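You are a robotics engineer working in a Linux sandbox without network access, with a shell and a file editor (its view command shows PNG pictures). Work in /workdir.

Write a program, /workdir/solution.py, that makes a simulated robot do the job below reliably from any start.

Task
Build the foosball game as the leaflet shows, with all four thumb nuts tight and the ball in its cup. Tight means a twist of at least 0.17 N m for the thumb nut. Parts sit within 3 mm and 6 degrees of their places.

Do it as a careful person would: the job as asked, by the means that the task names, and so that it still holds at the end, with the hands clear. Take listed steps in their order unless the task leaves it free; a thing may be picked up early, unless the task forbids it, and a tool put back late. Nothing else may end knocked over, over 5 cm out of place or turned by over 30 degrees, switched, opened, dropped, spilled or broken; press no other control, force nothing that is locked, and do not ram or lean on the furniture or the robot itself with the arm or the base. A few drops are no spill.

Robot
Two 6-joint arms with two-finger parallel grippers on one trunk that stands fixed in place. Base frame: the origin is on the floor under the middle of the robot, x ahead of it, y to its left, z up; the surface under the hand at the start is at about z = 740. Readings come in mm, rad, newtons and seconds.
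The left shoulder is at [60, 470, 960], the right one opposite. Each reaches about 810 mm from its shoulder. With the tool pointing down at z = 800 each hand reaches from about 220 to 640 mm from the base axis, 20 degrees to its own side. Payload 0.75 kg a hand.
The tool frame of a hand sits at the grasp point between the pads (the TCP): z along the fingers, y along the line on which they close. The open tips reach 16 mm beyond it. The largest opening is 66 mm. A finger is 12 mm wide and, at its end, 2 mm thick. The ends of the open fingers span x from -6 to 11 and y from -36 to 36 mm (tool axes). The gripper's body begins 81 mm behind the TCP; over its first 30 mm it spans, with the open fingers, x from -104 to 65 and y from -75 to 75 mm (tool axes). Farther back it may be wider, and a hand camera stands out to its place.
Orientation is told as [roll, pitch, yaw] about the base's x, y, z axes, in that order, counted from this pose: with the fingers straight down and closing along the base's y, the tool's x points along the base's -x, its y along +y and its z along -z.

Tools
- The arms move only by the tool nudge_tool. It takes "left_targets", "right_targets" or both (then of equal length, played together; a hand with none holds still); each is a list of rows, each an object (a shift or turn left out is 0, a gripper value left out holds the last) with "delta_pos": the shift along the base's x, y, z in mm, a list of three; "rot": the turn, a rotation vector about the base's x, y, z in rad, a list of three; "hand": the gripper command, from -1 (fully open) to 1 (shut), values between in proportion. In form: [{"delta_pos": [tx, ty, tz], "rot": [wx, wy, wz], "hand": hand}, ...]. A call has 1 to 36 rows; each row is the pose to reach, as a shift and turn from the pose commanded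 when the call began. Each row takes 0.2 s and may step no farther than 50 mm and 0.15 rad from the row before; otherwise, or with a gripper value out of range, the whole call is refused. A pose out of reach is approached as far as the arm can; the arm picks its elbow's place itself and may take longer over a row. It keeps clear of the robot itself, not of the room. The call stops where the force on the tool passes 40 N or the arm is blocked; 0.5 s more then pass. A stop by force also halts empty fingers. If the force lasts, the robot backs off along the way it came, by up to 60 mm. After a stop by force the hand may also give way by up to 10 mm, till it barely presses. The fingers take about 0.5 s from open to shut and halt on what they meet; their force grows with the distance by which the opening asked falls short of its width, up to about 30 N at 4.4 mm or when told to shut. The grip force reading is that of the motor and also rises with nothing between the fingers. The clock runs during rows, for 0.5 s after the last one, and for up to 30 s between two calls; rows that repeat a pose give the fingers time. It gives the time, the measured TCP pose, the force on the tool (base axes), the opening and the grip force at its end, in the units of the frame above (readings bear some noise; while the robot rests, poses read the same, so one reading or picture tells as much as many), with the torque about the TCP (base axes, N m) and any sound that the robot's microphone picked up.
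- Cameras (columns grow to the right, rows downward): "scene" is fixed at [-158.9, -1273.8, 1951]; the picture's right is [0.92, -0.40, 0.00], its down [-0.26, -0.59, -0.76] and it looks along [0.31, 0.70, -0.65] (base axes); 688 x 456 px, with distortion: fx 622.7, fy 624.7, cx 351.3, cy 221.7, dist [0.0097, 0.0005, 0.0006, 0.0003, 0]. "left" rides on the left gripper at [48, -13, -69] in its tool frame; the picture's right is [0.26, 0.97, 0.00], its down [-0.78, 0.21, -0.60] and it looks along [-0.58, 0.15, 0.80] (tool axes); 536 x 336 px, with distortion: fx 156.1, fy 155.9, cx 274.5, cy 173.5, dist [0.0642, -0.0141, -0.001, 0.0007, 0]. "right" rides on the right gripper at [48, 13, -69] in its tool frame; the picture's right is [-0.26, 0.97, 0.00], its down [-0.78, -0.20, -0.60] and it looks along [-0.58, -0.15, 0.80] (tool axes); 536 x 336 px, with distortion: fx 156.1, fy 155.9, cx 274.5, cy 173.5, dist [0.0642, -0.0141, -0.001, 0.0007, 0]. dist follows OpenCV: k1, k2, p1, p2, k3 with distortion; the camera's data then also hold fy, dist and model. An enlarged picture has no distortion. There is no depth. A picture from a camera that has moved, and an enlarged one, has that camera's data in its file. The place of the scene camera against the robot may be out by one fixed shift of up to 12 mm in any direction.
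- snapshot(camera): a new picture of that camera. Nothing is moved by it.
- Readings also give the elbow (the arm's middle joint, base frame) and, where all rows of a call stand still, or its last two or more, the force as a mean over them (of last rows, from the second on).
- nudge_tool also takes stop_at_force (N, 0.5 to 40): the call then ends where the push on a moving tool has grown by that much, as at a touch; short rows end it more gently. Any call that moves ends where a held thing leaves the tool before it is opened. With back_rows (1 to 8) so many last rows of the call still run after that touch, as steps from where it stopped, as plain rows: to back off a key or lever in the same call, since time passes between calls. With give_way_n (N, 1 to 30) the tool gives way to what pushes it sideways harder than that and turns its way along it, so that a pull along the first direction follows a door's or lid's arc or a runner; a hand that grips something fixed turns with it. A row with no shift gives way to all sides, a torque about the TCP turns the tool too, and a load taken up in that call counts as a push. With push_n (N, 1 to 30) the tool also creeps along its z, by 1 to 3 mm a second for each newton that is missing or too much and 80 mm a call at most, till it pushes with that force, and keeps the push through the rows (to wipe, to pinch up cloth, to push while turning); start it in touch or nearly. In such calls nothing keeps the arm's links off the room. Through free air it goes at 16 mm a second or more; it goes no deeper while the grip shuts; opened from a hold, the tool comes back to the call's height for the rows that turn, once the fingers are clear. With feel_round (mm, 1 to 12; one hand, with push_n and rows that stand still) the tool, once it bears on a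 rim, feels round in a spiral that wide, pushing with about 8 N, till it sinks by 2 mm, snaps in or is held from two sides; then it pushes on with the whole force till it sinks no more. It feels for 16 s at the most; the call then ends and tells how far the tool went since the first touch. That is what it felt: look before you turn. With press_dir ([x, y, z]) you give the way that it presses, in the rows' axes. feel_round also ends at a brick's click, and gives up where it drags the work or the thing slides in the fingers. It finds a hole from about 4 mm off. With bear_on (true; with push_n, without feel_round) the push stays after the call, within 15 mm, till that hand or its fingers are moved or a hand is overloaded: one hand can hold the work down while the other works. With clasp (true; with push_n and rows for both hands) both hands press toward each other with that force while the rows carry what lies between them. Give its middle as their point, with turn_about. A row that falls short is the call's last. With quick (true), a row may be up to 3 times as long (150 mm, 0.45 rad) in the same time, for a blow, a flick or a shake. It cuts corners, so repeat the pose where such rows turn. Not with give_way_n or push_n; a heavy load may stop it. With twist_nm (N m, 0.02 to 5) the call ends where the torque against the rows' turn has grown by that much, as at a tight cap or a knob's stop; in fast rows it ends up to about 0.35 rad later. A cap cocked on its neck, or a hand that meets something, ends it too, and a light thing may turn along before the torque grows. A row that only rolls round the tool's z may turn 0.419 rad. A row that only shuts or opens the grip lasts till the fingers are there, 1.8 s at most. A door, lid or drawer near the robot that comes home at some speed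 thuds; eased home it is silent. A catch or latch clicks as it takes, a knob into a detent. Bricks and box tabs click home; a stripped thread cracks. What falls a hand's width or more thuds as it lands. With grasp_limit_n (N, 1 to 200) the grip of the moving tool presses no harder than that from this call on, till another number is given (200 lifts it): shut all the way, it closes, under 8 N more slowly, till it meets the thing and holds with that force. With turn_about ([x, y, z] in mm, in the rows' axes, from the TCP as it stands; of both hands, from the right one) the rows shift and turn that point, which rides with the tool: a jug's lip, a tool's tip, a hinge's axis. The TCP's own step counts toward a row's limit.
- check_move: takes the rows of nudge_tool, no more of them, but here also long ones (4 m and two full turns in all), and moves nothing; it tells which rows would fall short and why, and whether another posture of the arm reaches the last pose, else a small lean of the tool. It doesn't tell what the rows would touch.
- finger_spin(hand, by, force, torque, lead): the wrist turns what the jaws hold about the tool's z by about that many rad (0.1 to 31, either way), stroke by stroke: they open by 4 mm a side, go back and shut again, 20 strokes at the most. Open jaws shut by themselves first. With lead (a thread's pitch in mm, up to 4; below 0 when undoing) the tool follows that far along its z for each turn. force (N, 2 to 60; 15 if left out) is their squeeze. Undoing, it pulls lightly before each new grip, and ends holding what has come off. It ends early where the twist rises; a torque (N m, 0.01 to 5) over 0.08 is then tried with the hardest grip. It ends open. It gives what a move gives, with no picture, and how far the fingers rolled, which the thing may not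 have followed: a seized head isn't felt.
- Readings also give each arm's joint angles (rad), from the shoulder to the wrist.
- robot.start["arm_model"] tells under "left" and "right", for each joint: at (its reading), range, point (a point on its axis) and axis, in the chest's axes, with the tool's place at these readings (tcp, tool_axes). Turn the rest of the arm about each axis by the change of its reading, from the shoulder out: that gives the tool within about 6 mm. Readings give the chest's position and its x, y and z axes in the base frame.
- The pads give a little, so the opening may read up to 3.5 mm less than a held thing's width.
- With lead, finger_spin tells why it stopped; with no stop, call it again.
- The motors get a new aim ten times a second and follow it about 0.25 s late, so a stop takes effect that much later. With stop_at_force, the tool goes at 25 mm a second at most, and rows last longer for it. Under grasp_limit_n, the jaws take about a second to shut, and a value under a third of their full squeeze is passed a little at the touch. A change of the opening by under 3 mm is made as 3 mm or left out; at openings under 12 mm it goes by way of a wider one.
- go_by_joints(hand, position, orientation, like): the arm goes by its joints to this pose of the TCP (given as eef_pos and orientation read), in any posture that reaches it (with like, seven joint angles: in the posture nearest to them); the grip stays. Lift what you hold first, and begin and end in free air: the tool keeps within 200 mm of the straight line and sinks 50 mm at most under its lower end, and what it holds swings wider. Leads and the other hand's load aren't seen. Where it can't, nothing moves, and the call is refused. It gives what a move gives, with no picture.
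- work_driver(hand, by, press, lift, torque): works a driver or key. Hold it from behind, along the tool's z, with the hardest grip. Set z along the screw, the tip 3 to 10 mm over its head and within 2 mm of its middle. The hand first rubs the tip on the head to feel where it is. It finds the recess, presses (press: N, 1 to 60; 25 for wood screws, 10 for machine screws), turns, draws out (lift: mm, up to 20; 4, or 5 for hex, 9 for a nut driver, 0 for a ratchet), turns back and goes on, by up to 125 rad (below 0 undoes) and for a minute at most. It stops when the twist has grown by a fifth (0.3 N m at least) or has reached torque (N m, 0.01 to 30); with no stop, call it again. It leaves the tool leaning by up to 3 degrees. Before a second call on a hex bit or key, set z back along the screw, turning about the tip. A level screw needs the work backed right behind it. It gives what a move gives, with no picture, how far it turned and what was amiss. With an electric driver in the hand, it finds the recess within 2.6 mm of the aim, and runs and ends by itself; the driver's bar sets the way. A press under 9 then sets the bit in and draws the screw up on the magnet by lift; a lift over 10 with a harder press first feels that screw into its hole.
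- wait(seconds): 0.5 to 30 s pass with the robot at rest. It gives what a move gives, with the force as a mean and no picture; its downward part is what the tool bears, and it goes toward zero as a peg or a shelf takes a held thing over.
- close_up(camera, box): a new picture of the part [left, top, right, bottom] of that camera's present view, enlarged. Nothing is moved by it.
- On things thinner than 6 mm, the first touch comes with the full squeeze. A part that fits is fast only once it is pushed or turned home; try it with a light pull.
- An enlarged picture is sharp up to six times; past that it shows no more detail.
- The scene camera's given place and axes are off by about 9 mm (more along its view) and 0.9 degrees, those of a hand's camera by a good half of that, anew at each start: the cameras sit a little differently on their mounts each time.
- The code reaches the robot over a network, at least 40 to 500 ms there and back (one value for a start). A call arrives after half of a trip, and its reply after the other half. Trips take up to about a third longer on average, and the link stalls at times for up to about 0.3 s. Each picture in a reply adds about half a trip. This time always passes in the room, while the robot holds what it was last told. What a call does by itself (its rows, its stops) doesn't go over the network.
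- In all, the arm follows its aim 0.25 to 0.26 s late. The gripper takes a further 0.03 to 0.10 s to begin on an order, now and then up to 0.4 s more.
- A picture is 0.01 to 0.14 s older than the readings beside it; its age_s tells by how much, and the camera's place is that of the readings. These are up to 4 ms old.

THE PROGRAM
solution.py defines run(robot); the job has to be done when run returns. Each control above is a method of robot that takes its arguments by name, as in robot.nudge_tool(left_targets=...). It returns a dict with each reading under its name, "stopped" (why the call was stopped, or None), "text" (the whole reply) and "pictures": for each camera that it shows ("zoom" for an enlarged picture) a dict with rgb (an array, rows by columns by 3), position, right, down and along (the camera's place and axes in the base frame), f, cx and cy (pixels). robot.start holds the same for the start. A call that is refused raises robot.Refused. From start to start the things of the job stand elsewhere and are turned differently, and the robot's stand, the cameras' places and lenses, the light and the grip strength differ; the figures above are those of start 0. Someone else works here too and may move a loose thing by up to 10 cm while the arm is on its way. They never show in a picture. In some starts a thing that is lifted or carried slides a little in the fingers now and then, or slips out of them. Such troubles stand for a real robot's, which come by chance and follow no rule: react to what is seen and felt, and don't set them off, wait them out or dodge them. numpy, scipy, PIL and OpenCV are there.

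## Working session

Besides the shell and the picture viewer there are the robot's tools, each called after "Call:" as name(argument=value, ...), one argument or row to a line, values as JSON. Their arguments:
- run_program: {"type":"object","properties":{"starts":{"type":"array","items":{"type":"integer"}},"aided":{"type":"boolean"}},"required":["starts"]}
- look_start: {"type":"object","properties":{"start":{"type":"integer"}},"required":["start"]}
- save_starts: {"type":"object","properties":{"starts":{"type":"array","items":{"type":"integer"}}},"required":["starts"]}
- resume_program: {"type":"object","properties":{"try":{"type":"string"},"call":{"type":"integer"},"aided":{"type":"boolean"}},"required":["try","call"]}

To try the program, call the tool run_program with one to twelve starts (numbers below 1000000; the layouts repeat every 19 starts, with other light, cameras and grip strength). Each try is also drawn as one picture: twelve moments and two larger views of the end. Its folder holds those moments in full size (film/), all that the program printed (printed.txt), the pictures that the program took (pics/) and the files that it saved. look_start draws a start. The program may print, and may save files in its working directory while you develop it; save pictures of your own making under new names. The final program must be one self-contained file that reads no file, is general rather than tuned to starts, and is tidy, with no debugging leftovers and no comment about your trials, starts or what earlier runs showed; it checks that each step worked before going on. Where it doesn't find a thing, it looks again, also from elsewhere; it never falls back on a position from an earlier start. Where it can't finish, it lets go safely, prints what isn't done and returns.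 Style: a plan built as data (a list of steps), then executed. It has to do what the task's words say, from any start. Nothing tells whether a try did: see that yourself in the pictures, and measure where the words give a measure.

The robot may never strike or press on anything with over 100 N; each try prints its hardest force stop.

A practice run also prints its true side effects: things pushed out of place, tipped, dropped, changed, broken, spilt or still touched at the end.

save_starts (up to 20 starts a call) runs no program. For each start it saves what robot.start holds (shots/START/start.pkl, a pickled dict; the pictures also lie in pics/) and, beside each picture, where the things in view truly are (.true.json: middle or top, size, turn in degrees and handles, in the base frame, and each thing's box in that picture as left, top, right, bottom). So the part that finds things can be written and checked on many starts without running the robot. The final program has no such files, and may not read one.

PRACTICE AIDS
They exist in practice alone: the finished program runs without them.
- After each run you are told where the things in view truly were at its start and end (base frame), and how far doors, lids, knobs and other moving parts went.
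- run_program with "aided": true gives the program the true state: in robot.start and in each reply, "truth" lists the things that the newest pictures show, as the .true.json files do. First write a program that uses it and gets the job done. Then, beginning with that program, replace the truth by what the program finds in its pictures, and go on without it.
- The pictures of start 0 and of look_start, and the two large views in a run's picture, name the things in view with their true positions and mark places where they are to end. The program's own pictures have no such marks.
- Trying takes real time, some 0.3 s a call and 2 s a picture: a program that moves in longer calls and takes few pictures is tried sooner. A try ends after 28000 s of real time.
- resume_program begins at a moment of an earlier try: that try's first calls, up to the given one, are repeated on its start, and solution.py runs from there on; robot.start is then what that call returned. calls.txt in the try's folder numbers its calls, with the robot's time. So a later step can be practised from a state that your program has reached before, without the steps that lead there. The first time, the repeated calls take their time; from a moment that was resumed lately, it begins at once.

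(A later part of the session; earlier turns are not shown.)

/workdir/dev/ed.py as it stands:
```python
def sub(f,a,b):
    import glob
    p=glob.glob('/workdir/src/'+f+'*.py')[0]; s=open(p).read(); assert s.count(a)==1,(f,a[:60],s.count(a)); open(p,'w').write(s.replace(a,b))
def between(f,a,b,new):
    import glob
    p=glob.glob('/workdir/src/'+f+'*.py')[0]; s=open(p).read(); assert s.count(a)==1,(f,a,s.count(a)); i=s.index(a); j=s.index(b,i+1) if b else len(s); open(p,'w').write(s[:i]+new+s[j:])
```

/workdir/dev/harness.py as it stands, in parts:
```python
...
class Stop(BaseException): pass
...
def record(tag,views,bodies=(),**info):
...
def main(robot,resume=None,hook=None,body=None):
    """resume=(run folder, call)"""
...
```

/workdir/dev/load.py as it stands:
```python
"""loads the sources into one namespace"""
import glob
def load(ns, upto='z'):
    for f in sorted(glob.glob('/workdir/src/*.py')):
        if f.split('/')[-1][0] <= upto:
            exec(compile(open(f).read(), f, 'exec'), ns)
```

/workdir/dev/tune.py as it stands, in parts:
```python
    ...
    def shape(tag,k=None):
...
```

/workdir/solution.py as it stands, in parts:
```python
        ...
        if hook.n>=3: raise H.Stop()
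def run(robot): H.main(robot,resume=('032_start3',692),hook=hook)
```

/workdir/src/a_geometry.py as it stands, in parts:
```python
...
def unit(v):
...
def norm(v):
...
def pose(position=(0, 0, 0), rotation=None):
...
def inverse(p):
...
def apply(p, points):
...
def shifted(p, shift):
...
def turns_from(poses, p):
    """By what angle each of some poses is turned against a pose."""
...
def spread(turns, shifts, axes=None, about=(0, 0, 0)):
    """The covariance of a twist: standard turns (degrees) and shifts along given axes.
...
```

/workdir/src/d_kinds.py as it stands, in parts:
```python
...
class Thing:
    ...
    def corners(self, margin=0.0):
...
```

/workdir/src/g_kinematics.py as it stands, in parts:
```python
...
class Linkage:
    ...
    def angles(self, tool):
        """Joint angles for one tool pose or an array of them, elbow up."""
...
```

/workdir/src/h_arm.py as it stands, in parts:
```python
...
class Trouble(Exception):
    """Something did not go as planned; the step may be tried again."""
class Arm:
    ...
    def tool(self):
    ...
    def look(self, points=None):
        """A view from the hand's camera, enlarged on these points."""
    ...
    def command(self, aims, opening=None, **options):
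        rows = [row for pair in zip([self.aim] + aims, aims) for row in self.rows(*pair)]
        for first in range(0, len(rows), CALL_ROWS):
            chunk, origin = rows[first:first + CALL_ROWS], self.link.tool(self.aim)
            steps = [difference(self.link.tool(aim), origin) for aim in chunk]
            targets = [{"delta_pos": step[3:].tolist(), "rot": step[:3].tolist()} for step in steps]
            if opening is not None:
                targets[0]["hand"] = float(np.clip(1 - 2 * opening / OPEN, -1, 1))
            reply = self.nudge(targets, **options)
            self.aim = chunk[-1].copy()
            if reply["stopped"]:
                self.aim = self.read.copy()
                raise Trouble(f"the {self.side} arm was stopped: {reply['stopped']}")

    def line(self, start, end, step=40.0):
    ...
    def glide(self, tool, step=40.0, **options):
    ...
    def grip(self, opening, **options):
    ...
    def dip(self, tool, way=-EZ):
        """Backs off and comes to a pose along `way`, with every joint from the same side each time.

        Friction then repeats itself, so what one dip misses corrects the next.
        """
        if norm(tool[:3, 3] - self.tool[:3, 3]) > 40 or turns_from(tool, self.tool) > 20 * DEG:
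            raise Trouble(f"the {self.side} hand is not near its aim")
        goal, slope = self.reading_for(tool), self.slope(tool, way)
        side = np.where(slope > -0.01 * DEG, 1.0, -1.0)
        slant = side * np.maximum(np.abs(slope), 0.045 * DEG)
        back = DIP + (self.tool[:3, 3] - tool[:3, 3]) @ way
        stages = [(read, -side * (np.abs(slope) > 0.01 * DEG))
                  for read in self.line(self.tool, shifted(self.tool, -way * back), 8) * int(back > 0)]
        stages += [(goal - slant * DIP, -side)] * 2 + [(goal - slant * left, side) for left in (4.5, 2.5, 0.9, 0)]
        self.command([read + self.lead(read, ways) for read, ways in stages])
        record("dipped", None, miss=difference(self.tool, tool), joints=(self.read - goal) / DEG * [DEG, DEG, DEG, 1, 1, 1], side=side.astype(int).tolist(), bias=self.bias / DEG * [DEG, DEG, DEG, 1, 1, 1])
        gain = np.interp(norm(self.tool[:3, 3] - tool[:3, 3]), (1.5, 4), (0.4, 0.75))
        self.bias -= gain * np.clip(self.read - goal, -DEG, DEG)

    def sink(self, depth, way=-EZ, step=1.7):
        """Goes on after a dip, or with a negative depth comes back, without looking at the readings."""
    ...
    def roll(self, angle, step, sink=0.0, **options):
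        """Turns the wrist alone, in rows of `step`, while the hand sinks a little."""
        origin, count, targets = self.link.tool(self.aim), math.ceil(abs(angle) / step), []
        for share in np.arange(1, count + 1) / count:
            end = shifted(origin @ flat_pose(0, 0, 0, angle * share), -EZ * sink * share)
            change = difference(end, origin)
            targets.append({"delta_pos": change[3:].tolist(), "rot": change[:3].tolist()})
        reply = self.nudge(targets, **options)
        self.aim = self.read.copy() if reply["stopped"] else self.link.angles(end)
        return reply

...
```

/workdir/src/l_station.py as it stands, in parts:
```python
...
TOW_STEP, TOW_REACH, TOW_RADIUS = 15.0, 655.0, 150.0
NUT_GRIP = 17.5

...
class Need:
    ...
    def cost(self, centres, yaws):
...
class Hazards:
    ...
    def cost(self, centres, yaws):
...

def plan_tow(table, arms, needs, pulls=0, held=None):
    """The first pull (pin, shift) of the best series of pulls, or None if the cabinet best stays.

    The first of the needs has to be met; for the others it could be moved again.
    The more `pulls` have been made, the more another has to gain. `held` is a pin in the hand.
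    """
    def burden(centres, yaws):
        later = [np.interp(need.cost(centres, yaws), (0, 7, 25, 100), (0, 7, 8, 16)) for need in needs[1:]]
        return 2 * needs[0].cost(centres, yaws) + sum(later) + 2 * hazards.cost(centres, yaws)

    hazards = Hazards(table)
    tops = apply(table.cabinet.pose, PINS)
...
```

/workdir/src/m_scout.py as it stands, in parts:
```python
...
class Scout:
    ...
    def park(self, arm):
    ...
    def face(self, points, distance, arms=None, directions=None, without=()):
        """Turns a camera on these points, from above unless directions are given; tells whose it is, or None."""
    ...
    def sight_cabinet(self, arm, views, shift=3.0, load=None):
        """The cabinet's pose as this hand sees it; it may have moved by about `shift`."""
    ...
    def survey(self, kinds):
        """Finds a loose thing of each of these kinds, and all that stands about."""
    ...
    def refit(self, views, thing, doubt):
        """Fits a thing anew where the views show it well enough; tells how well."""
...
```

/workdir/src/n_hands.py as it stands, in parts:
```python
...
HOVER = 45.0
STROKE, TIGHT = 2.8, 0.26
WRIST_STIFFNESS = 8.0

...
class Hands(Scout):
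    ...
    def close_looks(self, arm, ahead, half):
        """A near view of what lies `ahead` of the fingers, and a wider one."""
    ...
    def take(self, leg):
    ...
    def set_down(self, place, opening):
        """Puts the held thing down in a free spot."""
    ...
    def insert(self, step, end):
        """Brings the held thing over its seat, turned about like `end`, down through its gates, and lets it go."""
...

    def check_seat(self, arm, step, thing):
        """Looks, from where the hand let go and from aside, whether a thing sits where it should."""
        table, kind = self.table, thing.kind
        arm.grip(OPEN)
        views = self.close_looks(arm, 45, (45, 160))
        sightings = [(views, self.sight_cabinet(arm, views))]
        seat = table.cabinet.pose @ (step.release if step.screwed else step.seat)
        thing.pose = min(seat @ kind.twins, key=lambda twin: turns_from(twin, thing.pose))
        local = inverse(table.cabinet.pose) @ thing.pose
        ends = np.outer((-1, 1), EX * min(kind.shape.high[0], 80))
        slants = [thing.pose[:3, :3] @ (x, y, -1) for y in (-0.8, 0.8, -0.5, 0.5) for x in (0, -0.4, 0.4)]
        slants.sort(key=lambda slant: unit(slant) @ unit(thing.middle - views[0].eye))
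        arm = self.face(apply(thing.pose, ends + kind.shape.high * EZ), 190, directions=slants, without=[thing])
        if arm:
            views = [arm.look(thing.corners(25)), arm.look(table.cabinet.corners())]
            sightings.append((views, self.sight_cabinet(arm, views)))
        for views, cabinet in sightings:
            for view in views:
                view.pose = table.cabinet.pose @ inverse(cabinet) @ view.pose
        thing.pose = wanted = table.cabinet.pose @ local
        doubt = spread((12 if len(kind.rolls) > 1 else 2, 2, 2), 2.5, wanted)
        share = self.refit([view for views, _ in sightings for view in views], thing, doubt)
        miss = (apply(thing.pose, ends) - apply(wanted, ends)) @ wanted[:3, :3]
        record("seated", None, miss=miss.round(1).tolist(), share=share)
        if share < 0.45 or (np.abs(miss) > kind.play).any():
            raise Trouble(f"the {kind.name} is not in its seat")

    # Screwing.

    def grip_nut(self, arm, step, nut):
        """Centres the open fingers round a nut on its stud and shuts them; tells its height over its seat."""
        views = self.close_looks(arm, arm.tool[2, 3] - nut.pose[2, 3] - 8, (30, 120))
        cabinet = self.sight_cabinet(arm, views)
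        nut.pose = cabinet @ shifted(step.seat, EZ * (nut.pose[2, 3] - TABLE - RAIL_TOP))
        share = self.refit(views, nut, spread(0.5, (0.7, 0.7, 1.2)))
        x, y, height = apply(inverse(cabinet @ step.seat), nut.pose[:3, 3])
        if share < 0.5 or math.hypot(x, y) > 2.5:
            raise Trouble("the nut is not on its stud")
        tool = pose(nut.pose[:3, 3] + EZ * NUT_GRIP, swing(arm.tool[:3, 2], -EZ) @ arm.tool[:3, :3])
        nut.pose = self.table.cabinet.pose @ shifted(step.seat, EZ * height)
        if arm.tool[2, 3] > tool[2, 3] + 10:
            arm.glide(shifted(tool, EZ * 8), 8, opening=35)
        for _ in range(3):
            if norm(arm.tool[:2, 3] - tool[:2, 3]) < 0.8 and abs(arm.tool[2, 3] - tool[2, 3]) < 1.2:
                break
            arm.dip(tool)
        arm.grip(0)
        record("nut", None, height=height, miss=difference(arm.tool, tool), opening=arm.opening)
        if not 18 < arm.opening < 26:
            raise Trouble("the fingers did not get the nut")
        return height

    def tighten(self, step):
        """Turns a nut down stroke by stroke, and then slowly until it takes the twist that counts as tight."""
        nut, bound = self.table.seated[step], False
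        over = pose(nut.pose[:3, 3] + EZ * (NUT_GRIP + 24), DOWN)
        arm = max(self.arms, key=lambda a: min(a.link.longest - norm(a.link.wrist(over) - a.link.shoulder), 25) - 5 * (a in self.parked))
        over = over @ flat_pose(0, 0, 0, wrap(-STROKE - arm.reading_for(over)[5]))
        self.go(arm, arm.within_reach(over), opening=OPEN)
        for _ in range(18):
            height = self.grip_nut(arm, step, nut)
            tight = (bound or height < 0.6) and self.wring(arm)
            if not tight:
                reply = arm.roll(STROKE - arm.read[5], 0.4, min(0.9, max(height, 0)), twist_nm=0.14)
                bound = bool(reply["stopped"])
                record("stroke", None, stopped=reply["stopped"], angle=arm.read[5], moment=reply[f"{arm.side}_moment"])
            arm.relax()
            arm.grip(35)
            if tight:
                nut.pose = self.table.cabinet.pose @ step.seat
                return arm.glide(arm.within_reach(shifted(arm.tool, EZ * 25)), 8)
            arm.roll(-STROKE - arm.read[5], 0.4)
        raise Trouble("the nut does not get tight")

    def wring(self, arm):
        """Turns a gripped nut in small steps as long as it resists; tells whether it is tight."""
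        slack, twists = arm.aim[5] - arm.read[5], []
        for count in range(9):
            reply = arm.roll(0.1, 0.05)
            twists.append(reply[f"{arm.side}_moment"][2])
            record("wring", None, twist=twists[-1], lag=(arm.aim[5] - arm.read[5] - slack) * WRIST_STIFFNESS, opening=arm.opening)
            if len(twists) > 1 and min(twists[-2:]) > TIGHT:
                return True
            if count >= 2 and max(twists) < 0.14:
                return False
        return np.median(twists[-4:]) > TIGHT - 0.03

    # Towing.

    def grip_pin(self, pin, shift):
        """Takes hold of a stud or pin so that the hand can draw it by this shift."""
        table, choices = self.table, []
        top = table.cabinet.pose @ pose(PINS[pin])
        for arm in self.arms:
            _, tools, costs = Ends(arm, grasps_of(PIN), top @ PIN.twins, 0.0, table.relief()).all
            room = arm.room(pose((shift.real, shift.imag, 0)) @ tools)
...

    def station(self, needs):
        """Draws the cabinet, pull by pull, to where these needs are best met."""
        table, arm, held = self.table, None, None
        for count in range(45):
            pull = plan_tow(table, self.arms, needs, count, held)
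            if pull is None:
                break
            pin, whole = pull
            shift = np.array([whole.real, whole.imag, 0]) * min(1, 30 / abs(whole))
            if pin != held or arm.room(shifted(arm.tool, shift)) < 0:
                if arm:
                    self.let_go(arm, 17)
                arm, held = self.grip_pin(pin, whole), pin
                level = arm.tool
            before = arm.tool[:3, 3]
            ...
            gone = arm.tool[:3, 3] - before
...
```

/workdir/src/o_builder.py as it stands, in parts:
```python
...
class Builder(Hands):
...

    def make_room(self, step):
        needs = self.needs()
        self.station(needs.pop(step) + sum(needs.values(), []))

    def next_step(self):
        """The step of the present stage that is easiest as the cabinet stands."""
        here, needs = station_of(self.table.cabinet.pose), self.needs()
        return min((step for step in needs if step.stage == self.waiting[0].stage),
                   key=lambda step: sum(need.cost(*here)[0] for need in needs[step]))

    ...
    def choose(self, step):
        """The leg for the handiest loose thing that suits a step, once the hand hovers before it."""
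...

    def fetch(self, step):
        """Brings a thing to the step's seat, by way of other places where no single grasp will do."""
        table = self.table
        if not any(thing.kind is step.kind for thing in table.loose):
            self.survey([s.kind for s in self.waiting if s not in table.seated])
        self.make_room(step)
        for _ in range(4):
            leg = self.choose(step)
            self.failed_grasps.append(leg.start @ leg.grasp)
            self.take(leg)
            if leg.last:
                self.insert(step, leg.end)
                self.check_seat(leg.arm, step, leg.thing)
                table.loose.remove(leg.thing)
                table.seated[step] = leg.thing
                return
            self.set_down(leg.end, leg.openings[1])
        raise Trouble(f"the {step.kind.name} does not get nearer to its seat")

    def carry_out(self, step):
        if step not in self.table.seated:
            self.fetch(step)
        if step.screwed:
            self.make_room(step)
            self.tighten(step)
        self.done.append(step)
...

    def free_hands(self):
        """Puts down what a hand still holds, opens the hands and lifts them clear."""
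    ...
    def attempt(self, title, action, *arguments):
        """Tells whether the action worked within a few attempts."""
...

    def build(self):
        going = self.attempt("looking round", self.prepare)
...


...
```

```bash
cd /workdir; python3 - <<'E'
import sys; sys.path.insert(0,'dev')
from ed import *
sub('l','NUT_GRIP = 17.5','NUT_GRIP = 20.0')
sub('h','''        self.aim = self.read.copy() if reply["stopped"] else self.link.angles(end)
        return reply''','''        if reply["stopped"]:
            end[:3, :3] = self.link.tool(self.read)[:3, :3]
        self.aim = self.link.angles(end)
        return reply''')
sub('h','''        gain = np.interp(norm(self.tool[:3, 3] - tool[:3, 3]), (1.5, 4), (0.4, 0.75))
        self.bias -= gain * np.clip(self.read - goal, -DEG, DEG)''','''        miss = norm(self.tool[:3, 3] - tool[:3, 3])
        self.bias -= np.interp(miss, (1.5, 4, 7, 20), (0.4, 0.75, 0.75, 0.25)) * (self.read - goal)''')
sub('n','STROKE, TIGHT = 2.8, 0.26\nWRIST_STIFFNESS = 8.0','STROKE, TIGHT = 2.8, 0.30')
sub('n','''            arm.grip(35)
            if tight:''','''            arm.grip(38)
            if tight:''')
sub('n','''            arm.roll(-STROKE - arm.read[5], 0.4)''','''            arm.sink(-5, step=5)
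            arm.roll(-STROKE - arm.read[5], 0.4)''')
sub('n','''            arm.glide(shifted(tool, EZ * 8), 8, opening=35)''','''            arm.glide(shifted(tool, EZ * 8), 8, opening=38)''')
between('n','        slack, twists = arm.aim[5]','    # Towing.','''        twists = []
        for count in range(10):
            twists.append(arm.roll(0.1, 0.05)[f"{arm.side}_moment"][2])
            record("wring", None, twist=twists[-1], opening=arm.opening)
            if count >= 2 and max(twists) < 0.14:
                return False
            if count and sorted(twists)[-2] > TIGHT:
                return True
        return sorted(twists)[-3] > TIGHT - 0.05

''')
sub('n','''        if share < 0.5 or math.hypot(x, y) > 2.5:
            raise Trouble("the nut is not on its stud")''','''        if share < 0.5 or math.hypot(x, y) > 2.5:
            self.table.loose.append(self.table.seated.pop(step))
            raise Trouble("the nut is not on its stud")''')
E
cat src/f_finding.py
```

```text
# ---------------------------------------------------------------- finding things by their colours

class Colours:
    """How much each pixel of a view looks like each material, from 0 to 1."""

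    def __init__(self, view, masks=()):
        self.view = view
        weights = np.float32([1, 1, 0.7]) / 0.09
        image, looks = (view.image - view.tint).astype(np.float32) * weights, LOOKS * weights
        gaps = (looks ** 2).sum(1) - 2 * image @ looks.T
        self.maps = np.exp((gaps.min(-1, keepdims=True) - gaps) / 2).astype(np.float16)
        columns, rows = np.arange(2, view.size[0], 4), np.arange(2, view.size[1], 4)
        rays = view.rays(grid(columns, rows))
        covered = (cast(view.blockers() + list(masks), view.eye, rays)[3] >= 0) | (rays[:, 2] > -0.45)
        covered = cv2.dilate(covered.reshape(len(columns), -1).T.astype(np.uint8), np.ones((3, 3)))
        self.free = np.pad(cv2.resize(covered, tuple(view.size), interpolation=cv2.INTER_NEAREST)[1:-1, 1:-1] == 0, 1)
        self.maps *= self.free[..., None]

    def at(self, pixels, materials):
        """The likeness at these pixels, and whether they are in sight."""
        x, y = (np.clip(pixels[..., k] + 0.5, 0, self.view.size[k] - 1).astype(np.int32) for k in (0, 1))
        index = y * int(self.view.size[0]) + x
        return self.maps.take(index * len(COLOURS) + materials), self.free.take(index)

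    def patch(self, shape, place, most):
        """A grid of pixels over a body, as columns and rows."""
        pixels = self.view.project(apply(place, block(shape.low - 4, shape.high + 4)))[0]
        low, high = np.clip(pixels.min(0), 0, self.view.size), np.clip(pixels.max(0), 0, self.view.size)
        stride = int(math.sqrt(np.prod(high - low) / most)) + 1
        return [np.arange(int(a), int(b), stride) for a, b in zip(low, high)], stride

    def claim(self, shape, place):
        """Takes away the colours that this body explains."""
        (xs, ys), stride = self.patch(shape, place, 20000)
        _, shown, _, owner = cast([(shape, place)], self.view.eye, self.view.rays(grid(xs, ys)))
        for material in np.unique(shown[owner == 0]):
            mask = np.zeros(self.free.shape, np.uint8)
            x, y = grid(xs, ys)[(owner == 0) & (shown == material)].astype(int).T
            mask[y, x] = 1
            self.maps[cv2.dilate(mask, np.ones((stride + 3, stride + 3))) > 0, material] = 0

    def seeds(self, kind):
        """Pixels in patches of a kind's key colour that aren't far too wide for it."""
        core = cv2.erode((self.maps[..., kind.key] > 0.7).astype(np.uint8), np.ones((2, 2)))[::2, ::2]
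        width = 1.2 * np.median(kind.shape.high - kind.shape.low) * self.view.f / (self.view.eye[2] - TABLE)
        wide = cv2.morphologyEx(core, cv2.MORPH_OPEN, np.ones((int(width) + 3,) * 2))
        return 2.0 * np.argwhere(core > cv2.dilate(wide, np.ones((5, 5))))[:, ::-1]


class Pattern:
    """Points on top of a resting thing with their colours, and a ring round it that lacks its key colour."""

    def __init__(self, kind, up):
        self.rest = kind.resting(up)
        corners = apply(self.rest, kind.shape.corners)[:, :2]
        self.step = float(np.clip(np.ptp(corners, axis=0).min() / 4.5, 4, 12))
        cell = self.step / 4
        xs, ys = (np.arange(low - 3 * self.step, high + 3 * self.step, cell) for low, high in zip(corners.min(0), corners.max(0)))
        height, material = from_above(kind.shape, self.rest, grid(xs, ys))
        points, solid = np.c_[grid(xs, ys), height], np.isfinite(height)

        def depth(mask):
            return distance_transform_edt(mask.reshape(len(xs), -1)).ravel() * cell

        groups = []
        for shown in np.unique(material[solid]):
            inside = depth(solid & (material == shown))
            if inside.max() >= 2.4 and (shown not in UNSURE or shown == np.bincount(material[solid]).argmax() == MATERIAL["net"]):
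                count = int(np.clip(math.sqrt((inside > 0).sum()) * cell / 2, 5, 30))
                groups.append((scattered(points[inside >= min(inside.max(), self.step) * 0.55], count), shown, 1))
            if shown == kind.key:
                self.anchor = points[np.argmax(np.minimum(inside, 2 * self.step) - 0.02 * np.linalg.norm(points, axis=1).clip(0, 400))]
        gap = depth(~solid)
        ring = scattered(points[(gap > 0.9 * self.step) & (gap < 1.4 * self.step), :2], 28)
        nearest = np.linalg.norm(ring[:, None] - points[solid, :2], axis=2).argmin(1)
        groups.append((np.c_[ring, points[solid, 2][nearest]], kind.key, -1))
        order = np.argsort(np.hstack([np.linspace(0, 1, len(group[0])) for group in groups]), kind="stable")
        self.points = (np.vstack([group[0] for group in groups]) - self.anchor)[order]
        self.materials, self.signs = (np.hstack([np.full(len(g[0]), g[k]) for g in groups])[order] for k in (1, 2))
        self.reach = np.linalg.norm(self.points[:, :2], axis=1).max()
        same = len(kind.twins) if up[2] ** 2 > 0.99 and (len(kind.twins) > 2 or norm(self.anchor[:2]) < self.step) else 1
        most = 40 * DEG if kind.square else math.pi / same
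        self.yaws = np.arange(-most, most, np.clip(1.2 * self.step / self.reach, 1.5 * DEG, 30 * DEG))

    def scores(self, colours, anchors, yaws, most=None):
        x, y, z = self.points[:most].T
        cos, sin = np.cos(yaws)[:, None], np.sin(yaws)[:, None]
        points = anchors[:, None] + np.stack([cos * x - sin * y, sin * x + cos * y, z + 0 * cos], -1)
        likeness, seen = totals = np.zeros((2,) + points.shape[:2], np.float32)
        for c in colours:
            near = c.view.may_show(anchors, 0.4 * self.reach)
            totals[:, near] += c.at(c.view.project(points[near])[0], self.materials[:most])
        mean, inside = (likeness + 0.04) / (seen + 0.1), self.signs[:most] > 0
        return mean[:, inside].mean(1) - 0.6 * mean[:, ~inside].mean(1)

    def guesses(self, colours, seeds, level, near):
        """The best scores with their poses, for a thing that rests at this level."""
        anchors = np.vstack([c.view.on_level(pixels, level + self.anchor[2]) for c, pixels in zip(colours, seeds)])
        anchors = anchors[np.linalg.norm(anchors[:, :2] - near[0][:2], axis=1) < near[1]]
        anchors = anchors[np.unique(np.rint(anchors[:, :2] / self.step), axis=0, return_index=True)[1]]
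        anchors, yaws = np.repeat(anchors, len(self.yaws), 0), np.tile(self.yaws, len(anchors))
        for most, keep in ((10, 4000), (24, 600), (None, 200)):
            scores = np.hstack([self.scores(colours, anchors[k:k + 20000], yaws[k:k + 20000], most)
                                for k in range(0, len(yaws) + 1, 20000)])
            best = np.argsort(-scores)[:keep]
            scores, anchors, yaws = scores[best], anchors[best], yaws[best]
        return [(score, flat_pose(*anchor, yaw) @ shifted(self.rest, -self.anchor))
                for score, anchor, yaw in zip(scores, anchors, yaws)]


UNSURE = [MATERIAL[name] for name in ("steel", "net", "hole", "brass", "skin")]


def scattered(points, count):
    """Some of the points, each as far as can be from those before it."""
    chosen, gaps = [0], np.full(len(points), np.inf)
    while len(chosen) < min(count, len(points)):
        gaps = np.minimum(gaps, np.linalg.norm(points - points[chosen[-1]], axis=1))
        chosen.append(gaps.argmax())
    return points[chosen]


@functools.lru_cache(maxsize=None)
def patterns(kind):
    return [Pattern(kind, up) for up in kind.rests]


def likeness(colours, kind, place, others):
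    """How well the colours in and round a thing's outline agree with this pose, up to 1.

    Every patch of the thing counts alike, however small it shows.
    """
    values, cells, spill = [np.zeros(0)], [np.zeros((0, 3))], 0.0
    for c in colours:
        (xs, ys), stride = c.patch(kind.shape, place, 6000)
        if min(len(xs), len(ys)) < 3:
            continue
        rays = c.view.rays(grid(xs, ys))
        distance, shown, _, owner = cast([(kind.shape, place)] + list(others), c.view.eye, rays)
        value, seen = c.at(grid(xs, ys), np.where(owner == 0, shown, kind.key))
        inside = seen & (owner == 0) & ~np.isin(shown, UNSURE)
        beside = distance_transform_edt((owner != 0).reshape(len(xs), -1)).ravel()
        beside = seen & (beside * stride > 1.5) & (beside < 5) & ((owner < 0) | (shown != kind.key))
        spill += value[beside].sum(dtype=float)
        points = apply(inverse(place), c.view.eye + rays[inside] * distance[inside, None])
        values.append(value[inside])
        cells.append(np.c_[np.rint(points[:, :2] / (kind.shape.reach / 4)), shown[inside] == kind.key])
    values, cell = np.hstack(values), np.unique(np.vstack(cells), axis=0, return_inverse=True)[1].ravel()
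    counts = np.bincount(cell)
    weights = np.minimum(counts, 25)
    return float(np.bincount(cell, values) / counts @ weights / (weights.sum() + 5) * len(values) / (len(values) + spill + 1))


def loose_doubt(kind, place, angle, shift, eye):
    """The doubt about a thing's pose: an angle in degrees, a shift in mm, and twice that toward the eye."""
    middle = apply(place, kind.shape.middle)
    return (spread(min(angle, 2.5 * shift / kind.shape.reach / DEG), shift, about=middle - place[:3, 3])
            + spread(0, (0, 0, 2 * shift), axes=swing(EZ, unit(eye - middle))))


def in_sight(colours, kind, place):
    """The share of a thing that at least one of the views shows."""
    points = apply(place @ inverse(patterns(kind)[0].rest), patterns(kind)[0].points + patterns(kind)[0].anchor)
    return np.any([c.at(c.view.project(points)[0], 0)[1] for c in colours], axis=0).mean()


def judge(kind, colours, place, doubt, known):
    """Fits a thing to the views: how sure it is that it is there, and its pose."""
    found = fit([c.view for c in colours], kind.shape, place, doubt, known)
    return math.sqrt(found.share * likeness(colours, kind, found.pose, known)), found.pose


def find(kind, colours, known, near, levels=(0, 14, 28)):
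    """The best-looking thing of this kind that isn't among the known bodies: its quality and pose.

    `near` is a point and a radius.
    """
    seeds = [c.seeds(kind) for c in colours]
    guesses = [(score - 0.03 * (pattern is not patterns(kind)[0]), place) for pattern in patterns(kind)
               for level in ((0,) if kind.square else levels) for score, place in pattern.guesses(colours, seeds, TABLE + level, near)]
    guesses.sort(key=lambda guess: -guess[0])
    tried, best = [], (0.0, None)
    for score, place in guesses:
        if len(tried) == (4 if kind.shape.reach > 100 else 10) or score < max(0.3, guesses[0][0] - 0.3 - 0.2 * (best[0] < 0.6)):
            break
        middle = apply(place, kind.shape.middle)
        there = [p for p in tried if norm(middle - apply(p, kind.shape.middle)) < 20]
        if len(there) > 3 or any(p[2, :3] @ place[2, :3] > 0.8 and (len(kind.twins) > 1 and p[2, 2] > 0.9 or p[:3, 0] @ place[:3, 0] > 0.7)
                                 for p in there):
            continue
        tried.append(place)
        best_placed = sorted(colours, key=lambda c: norm(c.view.eye - middle) - 1e3 * in_sight([c], kind, place))[:3]
        eye = best_placed[0].view.eye
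        doubt = (spread((0.4, 0.4, 3), (12, 20, 2), place) if kind.square
                 else loose_doubt(kind, place, 8, 0.7 * patterns(kind)[0].step, eye))
        quality, place = judge(kind, best_placed, place, doubt, known)
        if len(colours) > 1 and quality > 0.4 and in_sight(best_placed[:1], kind, place) > 0.8:
            quality = max(quality, judge(kind, best_placed[:1], place, loose_doubt(kind, place, 2, 2, eye), known)[0])
        quality *= min(1.0, in_sight(colours, kind, place) / (0.4 if kind.square else 0.8))
        if quality > best[0]:
            best = quality, place
    return best


def find_all(kinds, colours, known, near):
    """One thing for each kind of the list, as far as they show; the surest takes its pixels first."""
    kinds, known, things, offers = list(kinds), list(known), [], {}
    while kinds:
        offers = {kind: offers.get(kind) or find(kind, colours, known, near) for kind in set(kinds)}
        kind = max(offers, key=lambda k: offers[k][0])
        quality, place = offers[kind]
        if quality < 0.5:
            break
        things.append(Thing(kind, place))
        record("found", None, kind=kind, quality=quality, pose=place)
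        kinds.remove(kind)
        known.append(things[-1].body)
        for c in colours:
            c.claim(*known[-1])
        offers = {other: offer for other, offer in offers.items() if other.key != kind.key}
    return things
```

```bash
cd /workdir; python3 - <<'E'
import sys; sys.path.insert(0,'dev')
from ed import *
between('n','    def check_seat(self, arm, step, thing):','    # Screwing.','''    def is_seated(self, step, thing, arm=None):
        """Looks from two sides whether a thing sits where it should; first from where `arm` let it go."""
        table, kind = self.table, thing.kind
        seat = table.cabinet.pose @ (step.release if step.screwed else step.seat)
        thing.pose = min(seat @ kind.twins, key=lambda twin: turns_from(twin, thing.pose))
        local = inverse(table.cabinet.pose) @ thing.pose
        ends = np.outer((-1, 1), EX * min(kind.shape.high[0], 80))
        slants = [thing.pose[:3, :3] @ (x, y, -1) for y in (-0.8, 0.8, -0.5, 0.5) for x in (0, -0.4, 0.4)]
        sightings = []
        for _ in range(2):
            if arm and not sightings:
                arm.grip(OPEN)
                views = self.close_looks(arm, 45, (45, 160))
            else:
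                arm = self.face(apply(thing.pose, ends + kind.shape.high * EZ), 190, directions=slants, without=[thing])
                if not arm:
                    break
                views = [arm.look(thing.corners(25)), arm.look(table.cabinet.corners())]
            sightings.append((views, self.sight_cabinet(arm, views)))
            slants.sort(key=lambda slant: unit(slant) @ unit(thing.middle - views[0].eye))
        for views, cabinet in sightings:
            for view in views:
                view.pose = table.cabinet.pose @ inverse(cabinet) @ view.pose
        thing.pose = wanted = table.cabinet.pose @ local
        doubt = spread((12 if len(kind.rolls) > 1 else 2, 2, 2), 2.5, wanted)
        share = self.refit([view for views, _ in sightings for view in views], thing, doubt)
        miss = (apply(thing.pose, ends) - apply(wanted, ends)) @ wanted[:3, :3]
        miss[:, 2] -= np.clip(miss[:, 2], -step.above * step.screwed, 0)
        record("seated", None, miss=miss.round(1).tolist(), share=share)
        if share < 0.45 or (np.abs(miss) > kind.play).any():
            return False
        table.loose.remove(thing)
        table.seated[step] = thing
        return True

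''')
between('o','    def fetch(self, step):','    def carry_out','''    def fetch(self, step):
        """Brings a thing to the step's seat, by way of other places where no single grasp will do."""
        table = self.table
        if not any(thing.kind is step.kind for thing in table.loose):
            self.survey([s.kind for s in self.waiting if s not in table.seated])
        for thing in table.loose:
            if thing.kind is step.kind and norm((thing.pose - table.cabinet.pose @ step.seat)[:3, 3]) < 12:
                if self.is_seated(step, thing):
                    return
        self.make_room(step)
        for _ in range(4):
            leg = self.choose(step)
            self.failed_grasps.append(leg.start @ leg.grasp)
            self.take(leg)
            if leg.last:
                self.insert(step, leg.end)
                if not self.is_seated(step, leg.thing, leg.arm):
                    raise Trouble(f"the {step.kind.name} is not in its seat")
                return
            self.set_down(leg.end, leg.openings[1])
        raise Trouble(f"the {step.kind.name} does not get nearer to its seat")

''')
between('o','    def make_room(self, step):','    def next_step','''    def make_room(self, step):
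        """Once the score bars are on, no pin is left to draw the cabinet by."""
        needs = self.needs()
        firm = needs.pop(step)
        if step.kind in BARS.values() and len(needs) == 1:
            firm += needs.popitem()[1]
        self.station(firm, sum(needs.values(), []))

''')
sub('n','''    def station(self, needs):
        """Draws the cabinet, pull by pull, to where these needs are best met."""''','''    def station(self, firm, later):
        """Draws the cabinet, pull by pull, to where the firm needs are met, and the later ones as far as can be."""''')
sub('n','plan_tow(table, self.arms, needs, count, held)','plan_tow(table, self.arms, firm, later, count, held)')
sub('l','def plan_tow(table, arms, needs, pulls=0, held=None):','def plan_tow(table, arms, firm, later, pulls=0, held=None):')
sub('l','The first of the needs has to be met; for the others it could be moved again.','The firm needs have to be met; for the later ones it could be moved again.')
sub('l','''        later = [np.interp(need.cost(centres, yaws), (0, 7, 25, 100), (0, 7, 8, 16)) for need in needs[1:]]
        return 2 * needs[0].cost(centres, yaws) + sum(later) + 2 * hazards.cost(centres, yaws)''','''        return (sum(2 * need.cost(centres, yaws) for need in firm + [hazards])
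                + sum(np.interp(need.cost(centres, yaws), (0, 7, 25, 100), (0, 7, 8, 16)) for need in later))''')
between('o','    def build(self):','def run(robot)','''    def withdraw(self):
        self.free_hands()
        for arm in self.arms:
            self.park(arm)

    def build(self):
        going = self.attempt("looking round", self.prepare)
        while going and self.waiting:
            record("checkpoint", None, builder=self)
            step = self.next_step()
            going = self.attempt(step.title, self.carry_out, step)
        self.attempt("clearing the hands", self.withdraw)


''')
sub('o','''        if step not in self.table.seated:
            self.fetch(step)
        if step.screwed:
            self.make_room(step)
            self.tighten(step)''','''        if step not in self.table.seated:
            self.fetch(step)
        if step.screwed:
            self.make_room(step)
            self.tighten(step)''')
E
grep -n "plan_tow\|check_seat\|\.station(" src/*.py dev/*.py | cut -c1-150
cat > dev/build.py <<'E'
"""builds the self-contained solution from src"""
import glob,re,ast,sys
text=''.join(open(f).read() for f in sorted(glob.glob('/workdir/src/*.py')))
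lines=[l for l in text.split('\n') if not l.strip().startswith('record(')]
text='\n'.join(lines)
tree=ast.parse(text)
assert 'record(' not in text
# unused names
names={}
for n in ast.walk(tree):
    if isinstance(n,ast.Name) and isinstance(n.ctx,ast.Load): names[n.id]=1
    if isinstance(n,ast.Attribute) and isinstance(n.ctx,ast.Load): names[n.attr]=1
for n in ast.walk(tree):
    if isinstance(n,(ast.FunctionDef,ast.ClassDef)) and n.name not in names and not n.name.startswith('__') and n.name!='run': print('unused def',n.name)
    if isinstance(n,ast.Attribute) and isinstance(n.ctx,ast.Store) and n.attr not in names: print('unused attr',n.attr)
    if isinstance(n,(ast.Import,ast.ImportFrom)):
        for a in n.names:
            if (a.asname or a.name) not in names: print('unused import',a.name)
    if isinstance(n,ast.FunctionDef):
        loads={x.id for x in ast.walk(n) if isinstance(x,ast.Name) and isinstance(x.ctx,ast.Load)}
        st={x.id for x in ast.walk(n) if isinstance(x,ast.Name) and isinstance(x.ctx,ast.Store)}|{a.arg for a in n.args.args}
        for v in st-loads-{'_','self','cls'}: print('unused local',n.name,v)
for n in tree.body:
    if isinstance(n,ast.Assign):
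        for x in ast.walk(n):
            if isinstance(x,ast.Name) and isinstance(x.ctx,ast.Store) and x.id not in names: print('unused const',x.id)
print(len(lines),'lines, longest',max(map(len,lines)))
open(sys.argv[1] if len(sys.argv)>1 else '/workdir/solution.py','w').write(text)
E
python3 dev/build.py /tmp/sol.py
cat > dev/stub.py <<'E'
import sys; sys.path.insert(0,'/workdir/dev')
import harness as H
def hook(tag,x):
    if tag=='trouble':
        hook.n=getattr(hook,'n',0)+1
        if hook.n>=6: raise H.Stop()
def run(robot): H.main(robot,hook=hook)
E
cp dev/stub.py solution.py; free -m
```

```text
src/l_station.py:102:def plan_tow(table, arms, firm, later, pulls=0, held=None):
src/n_hands.py:351:            pull = plan_tow(table, self.arms, firm, later, count, held)
src/o_builder.py:30:        self.station(firm, sum(needs.values(), []))
dev/t_plan.py:29:        G.clear(); pull=plan_tow(T,arms,needs,n>0,held)
unused def angle_between
unused def jacobian
unused local sight_cabinet load
unused const PARTS
2576 lines, longest 140
               total        used        free      shared  buff/cache   available
Mem:            3984         314        3703          13         180        3669
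Swap:              0           0           0
```

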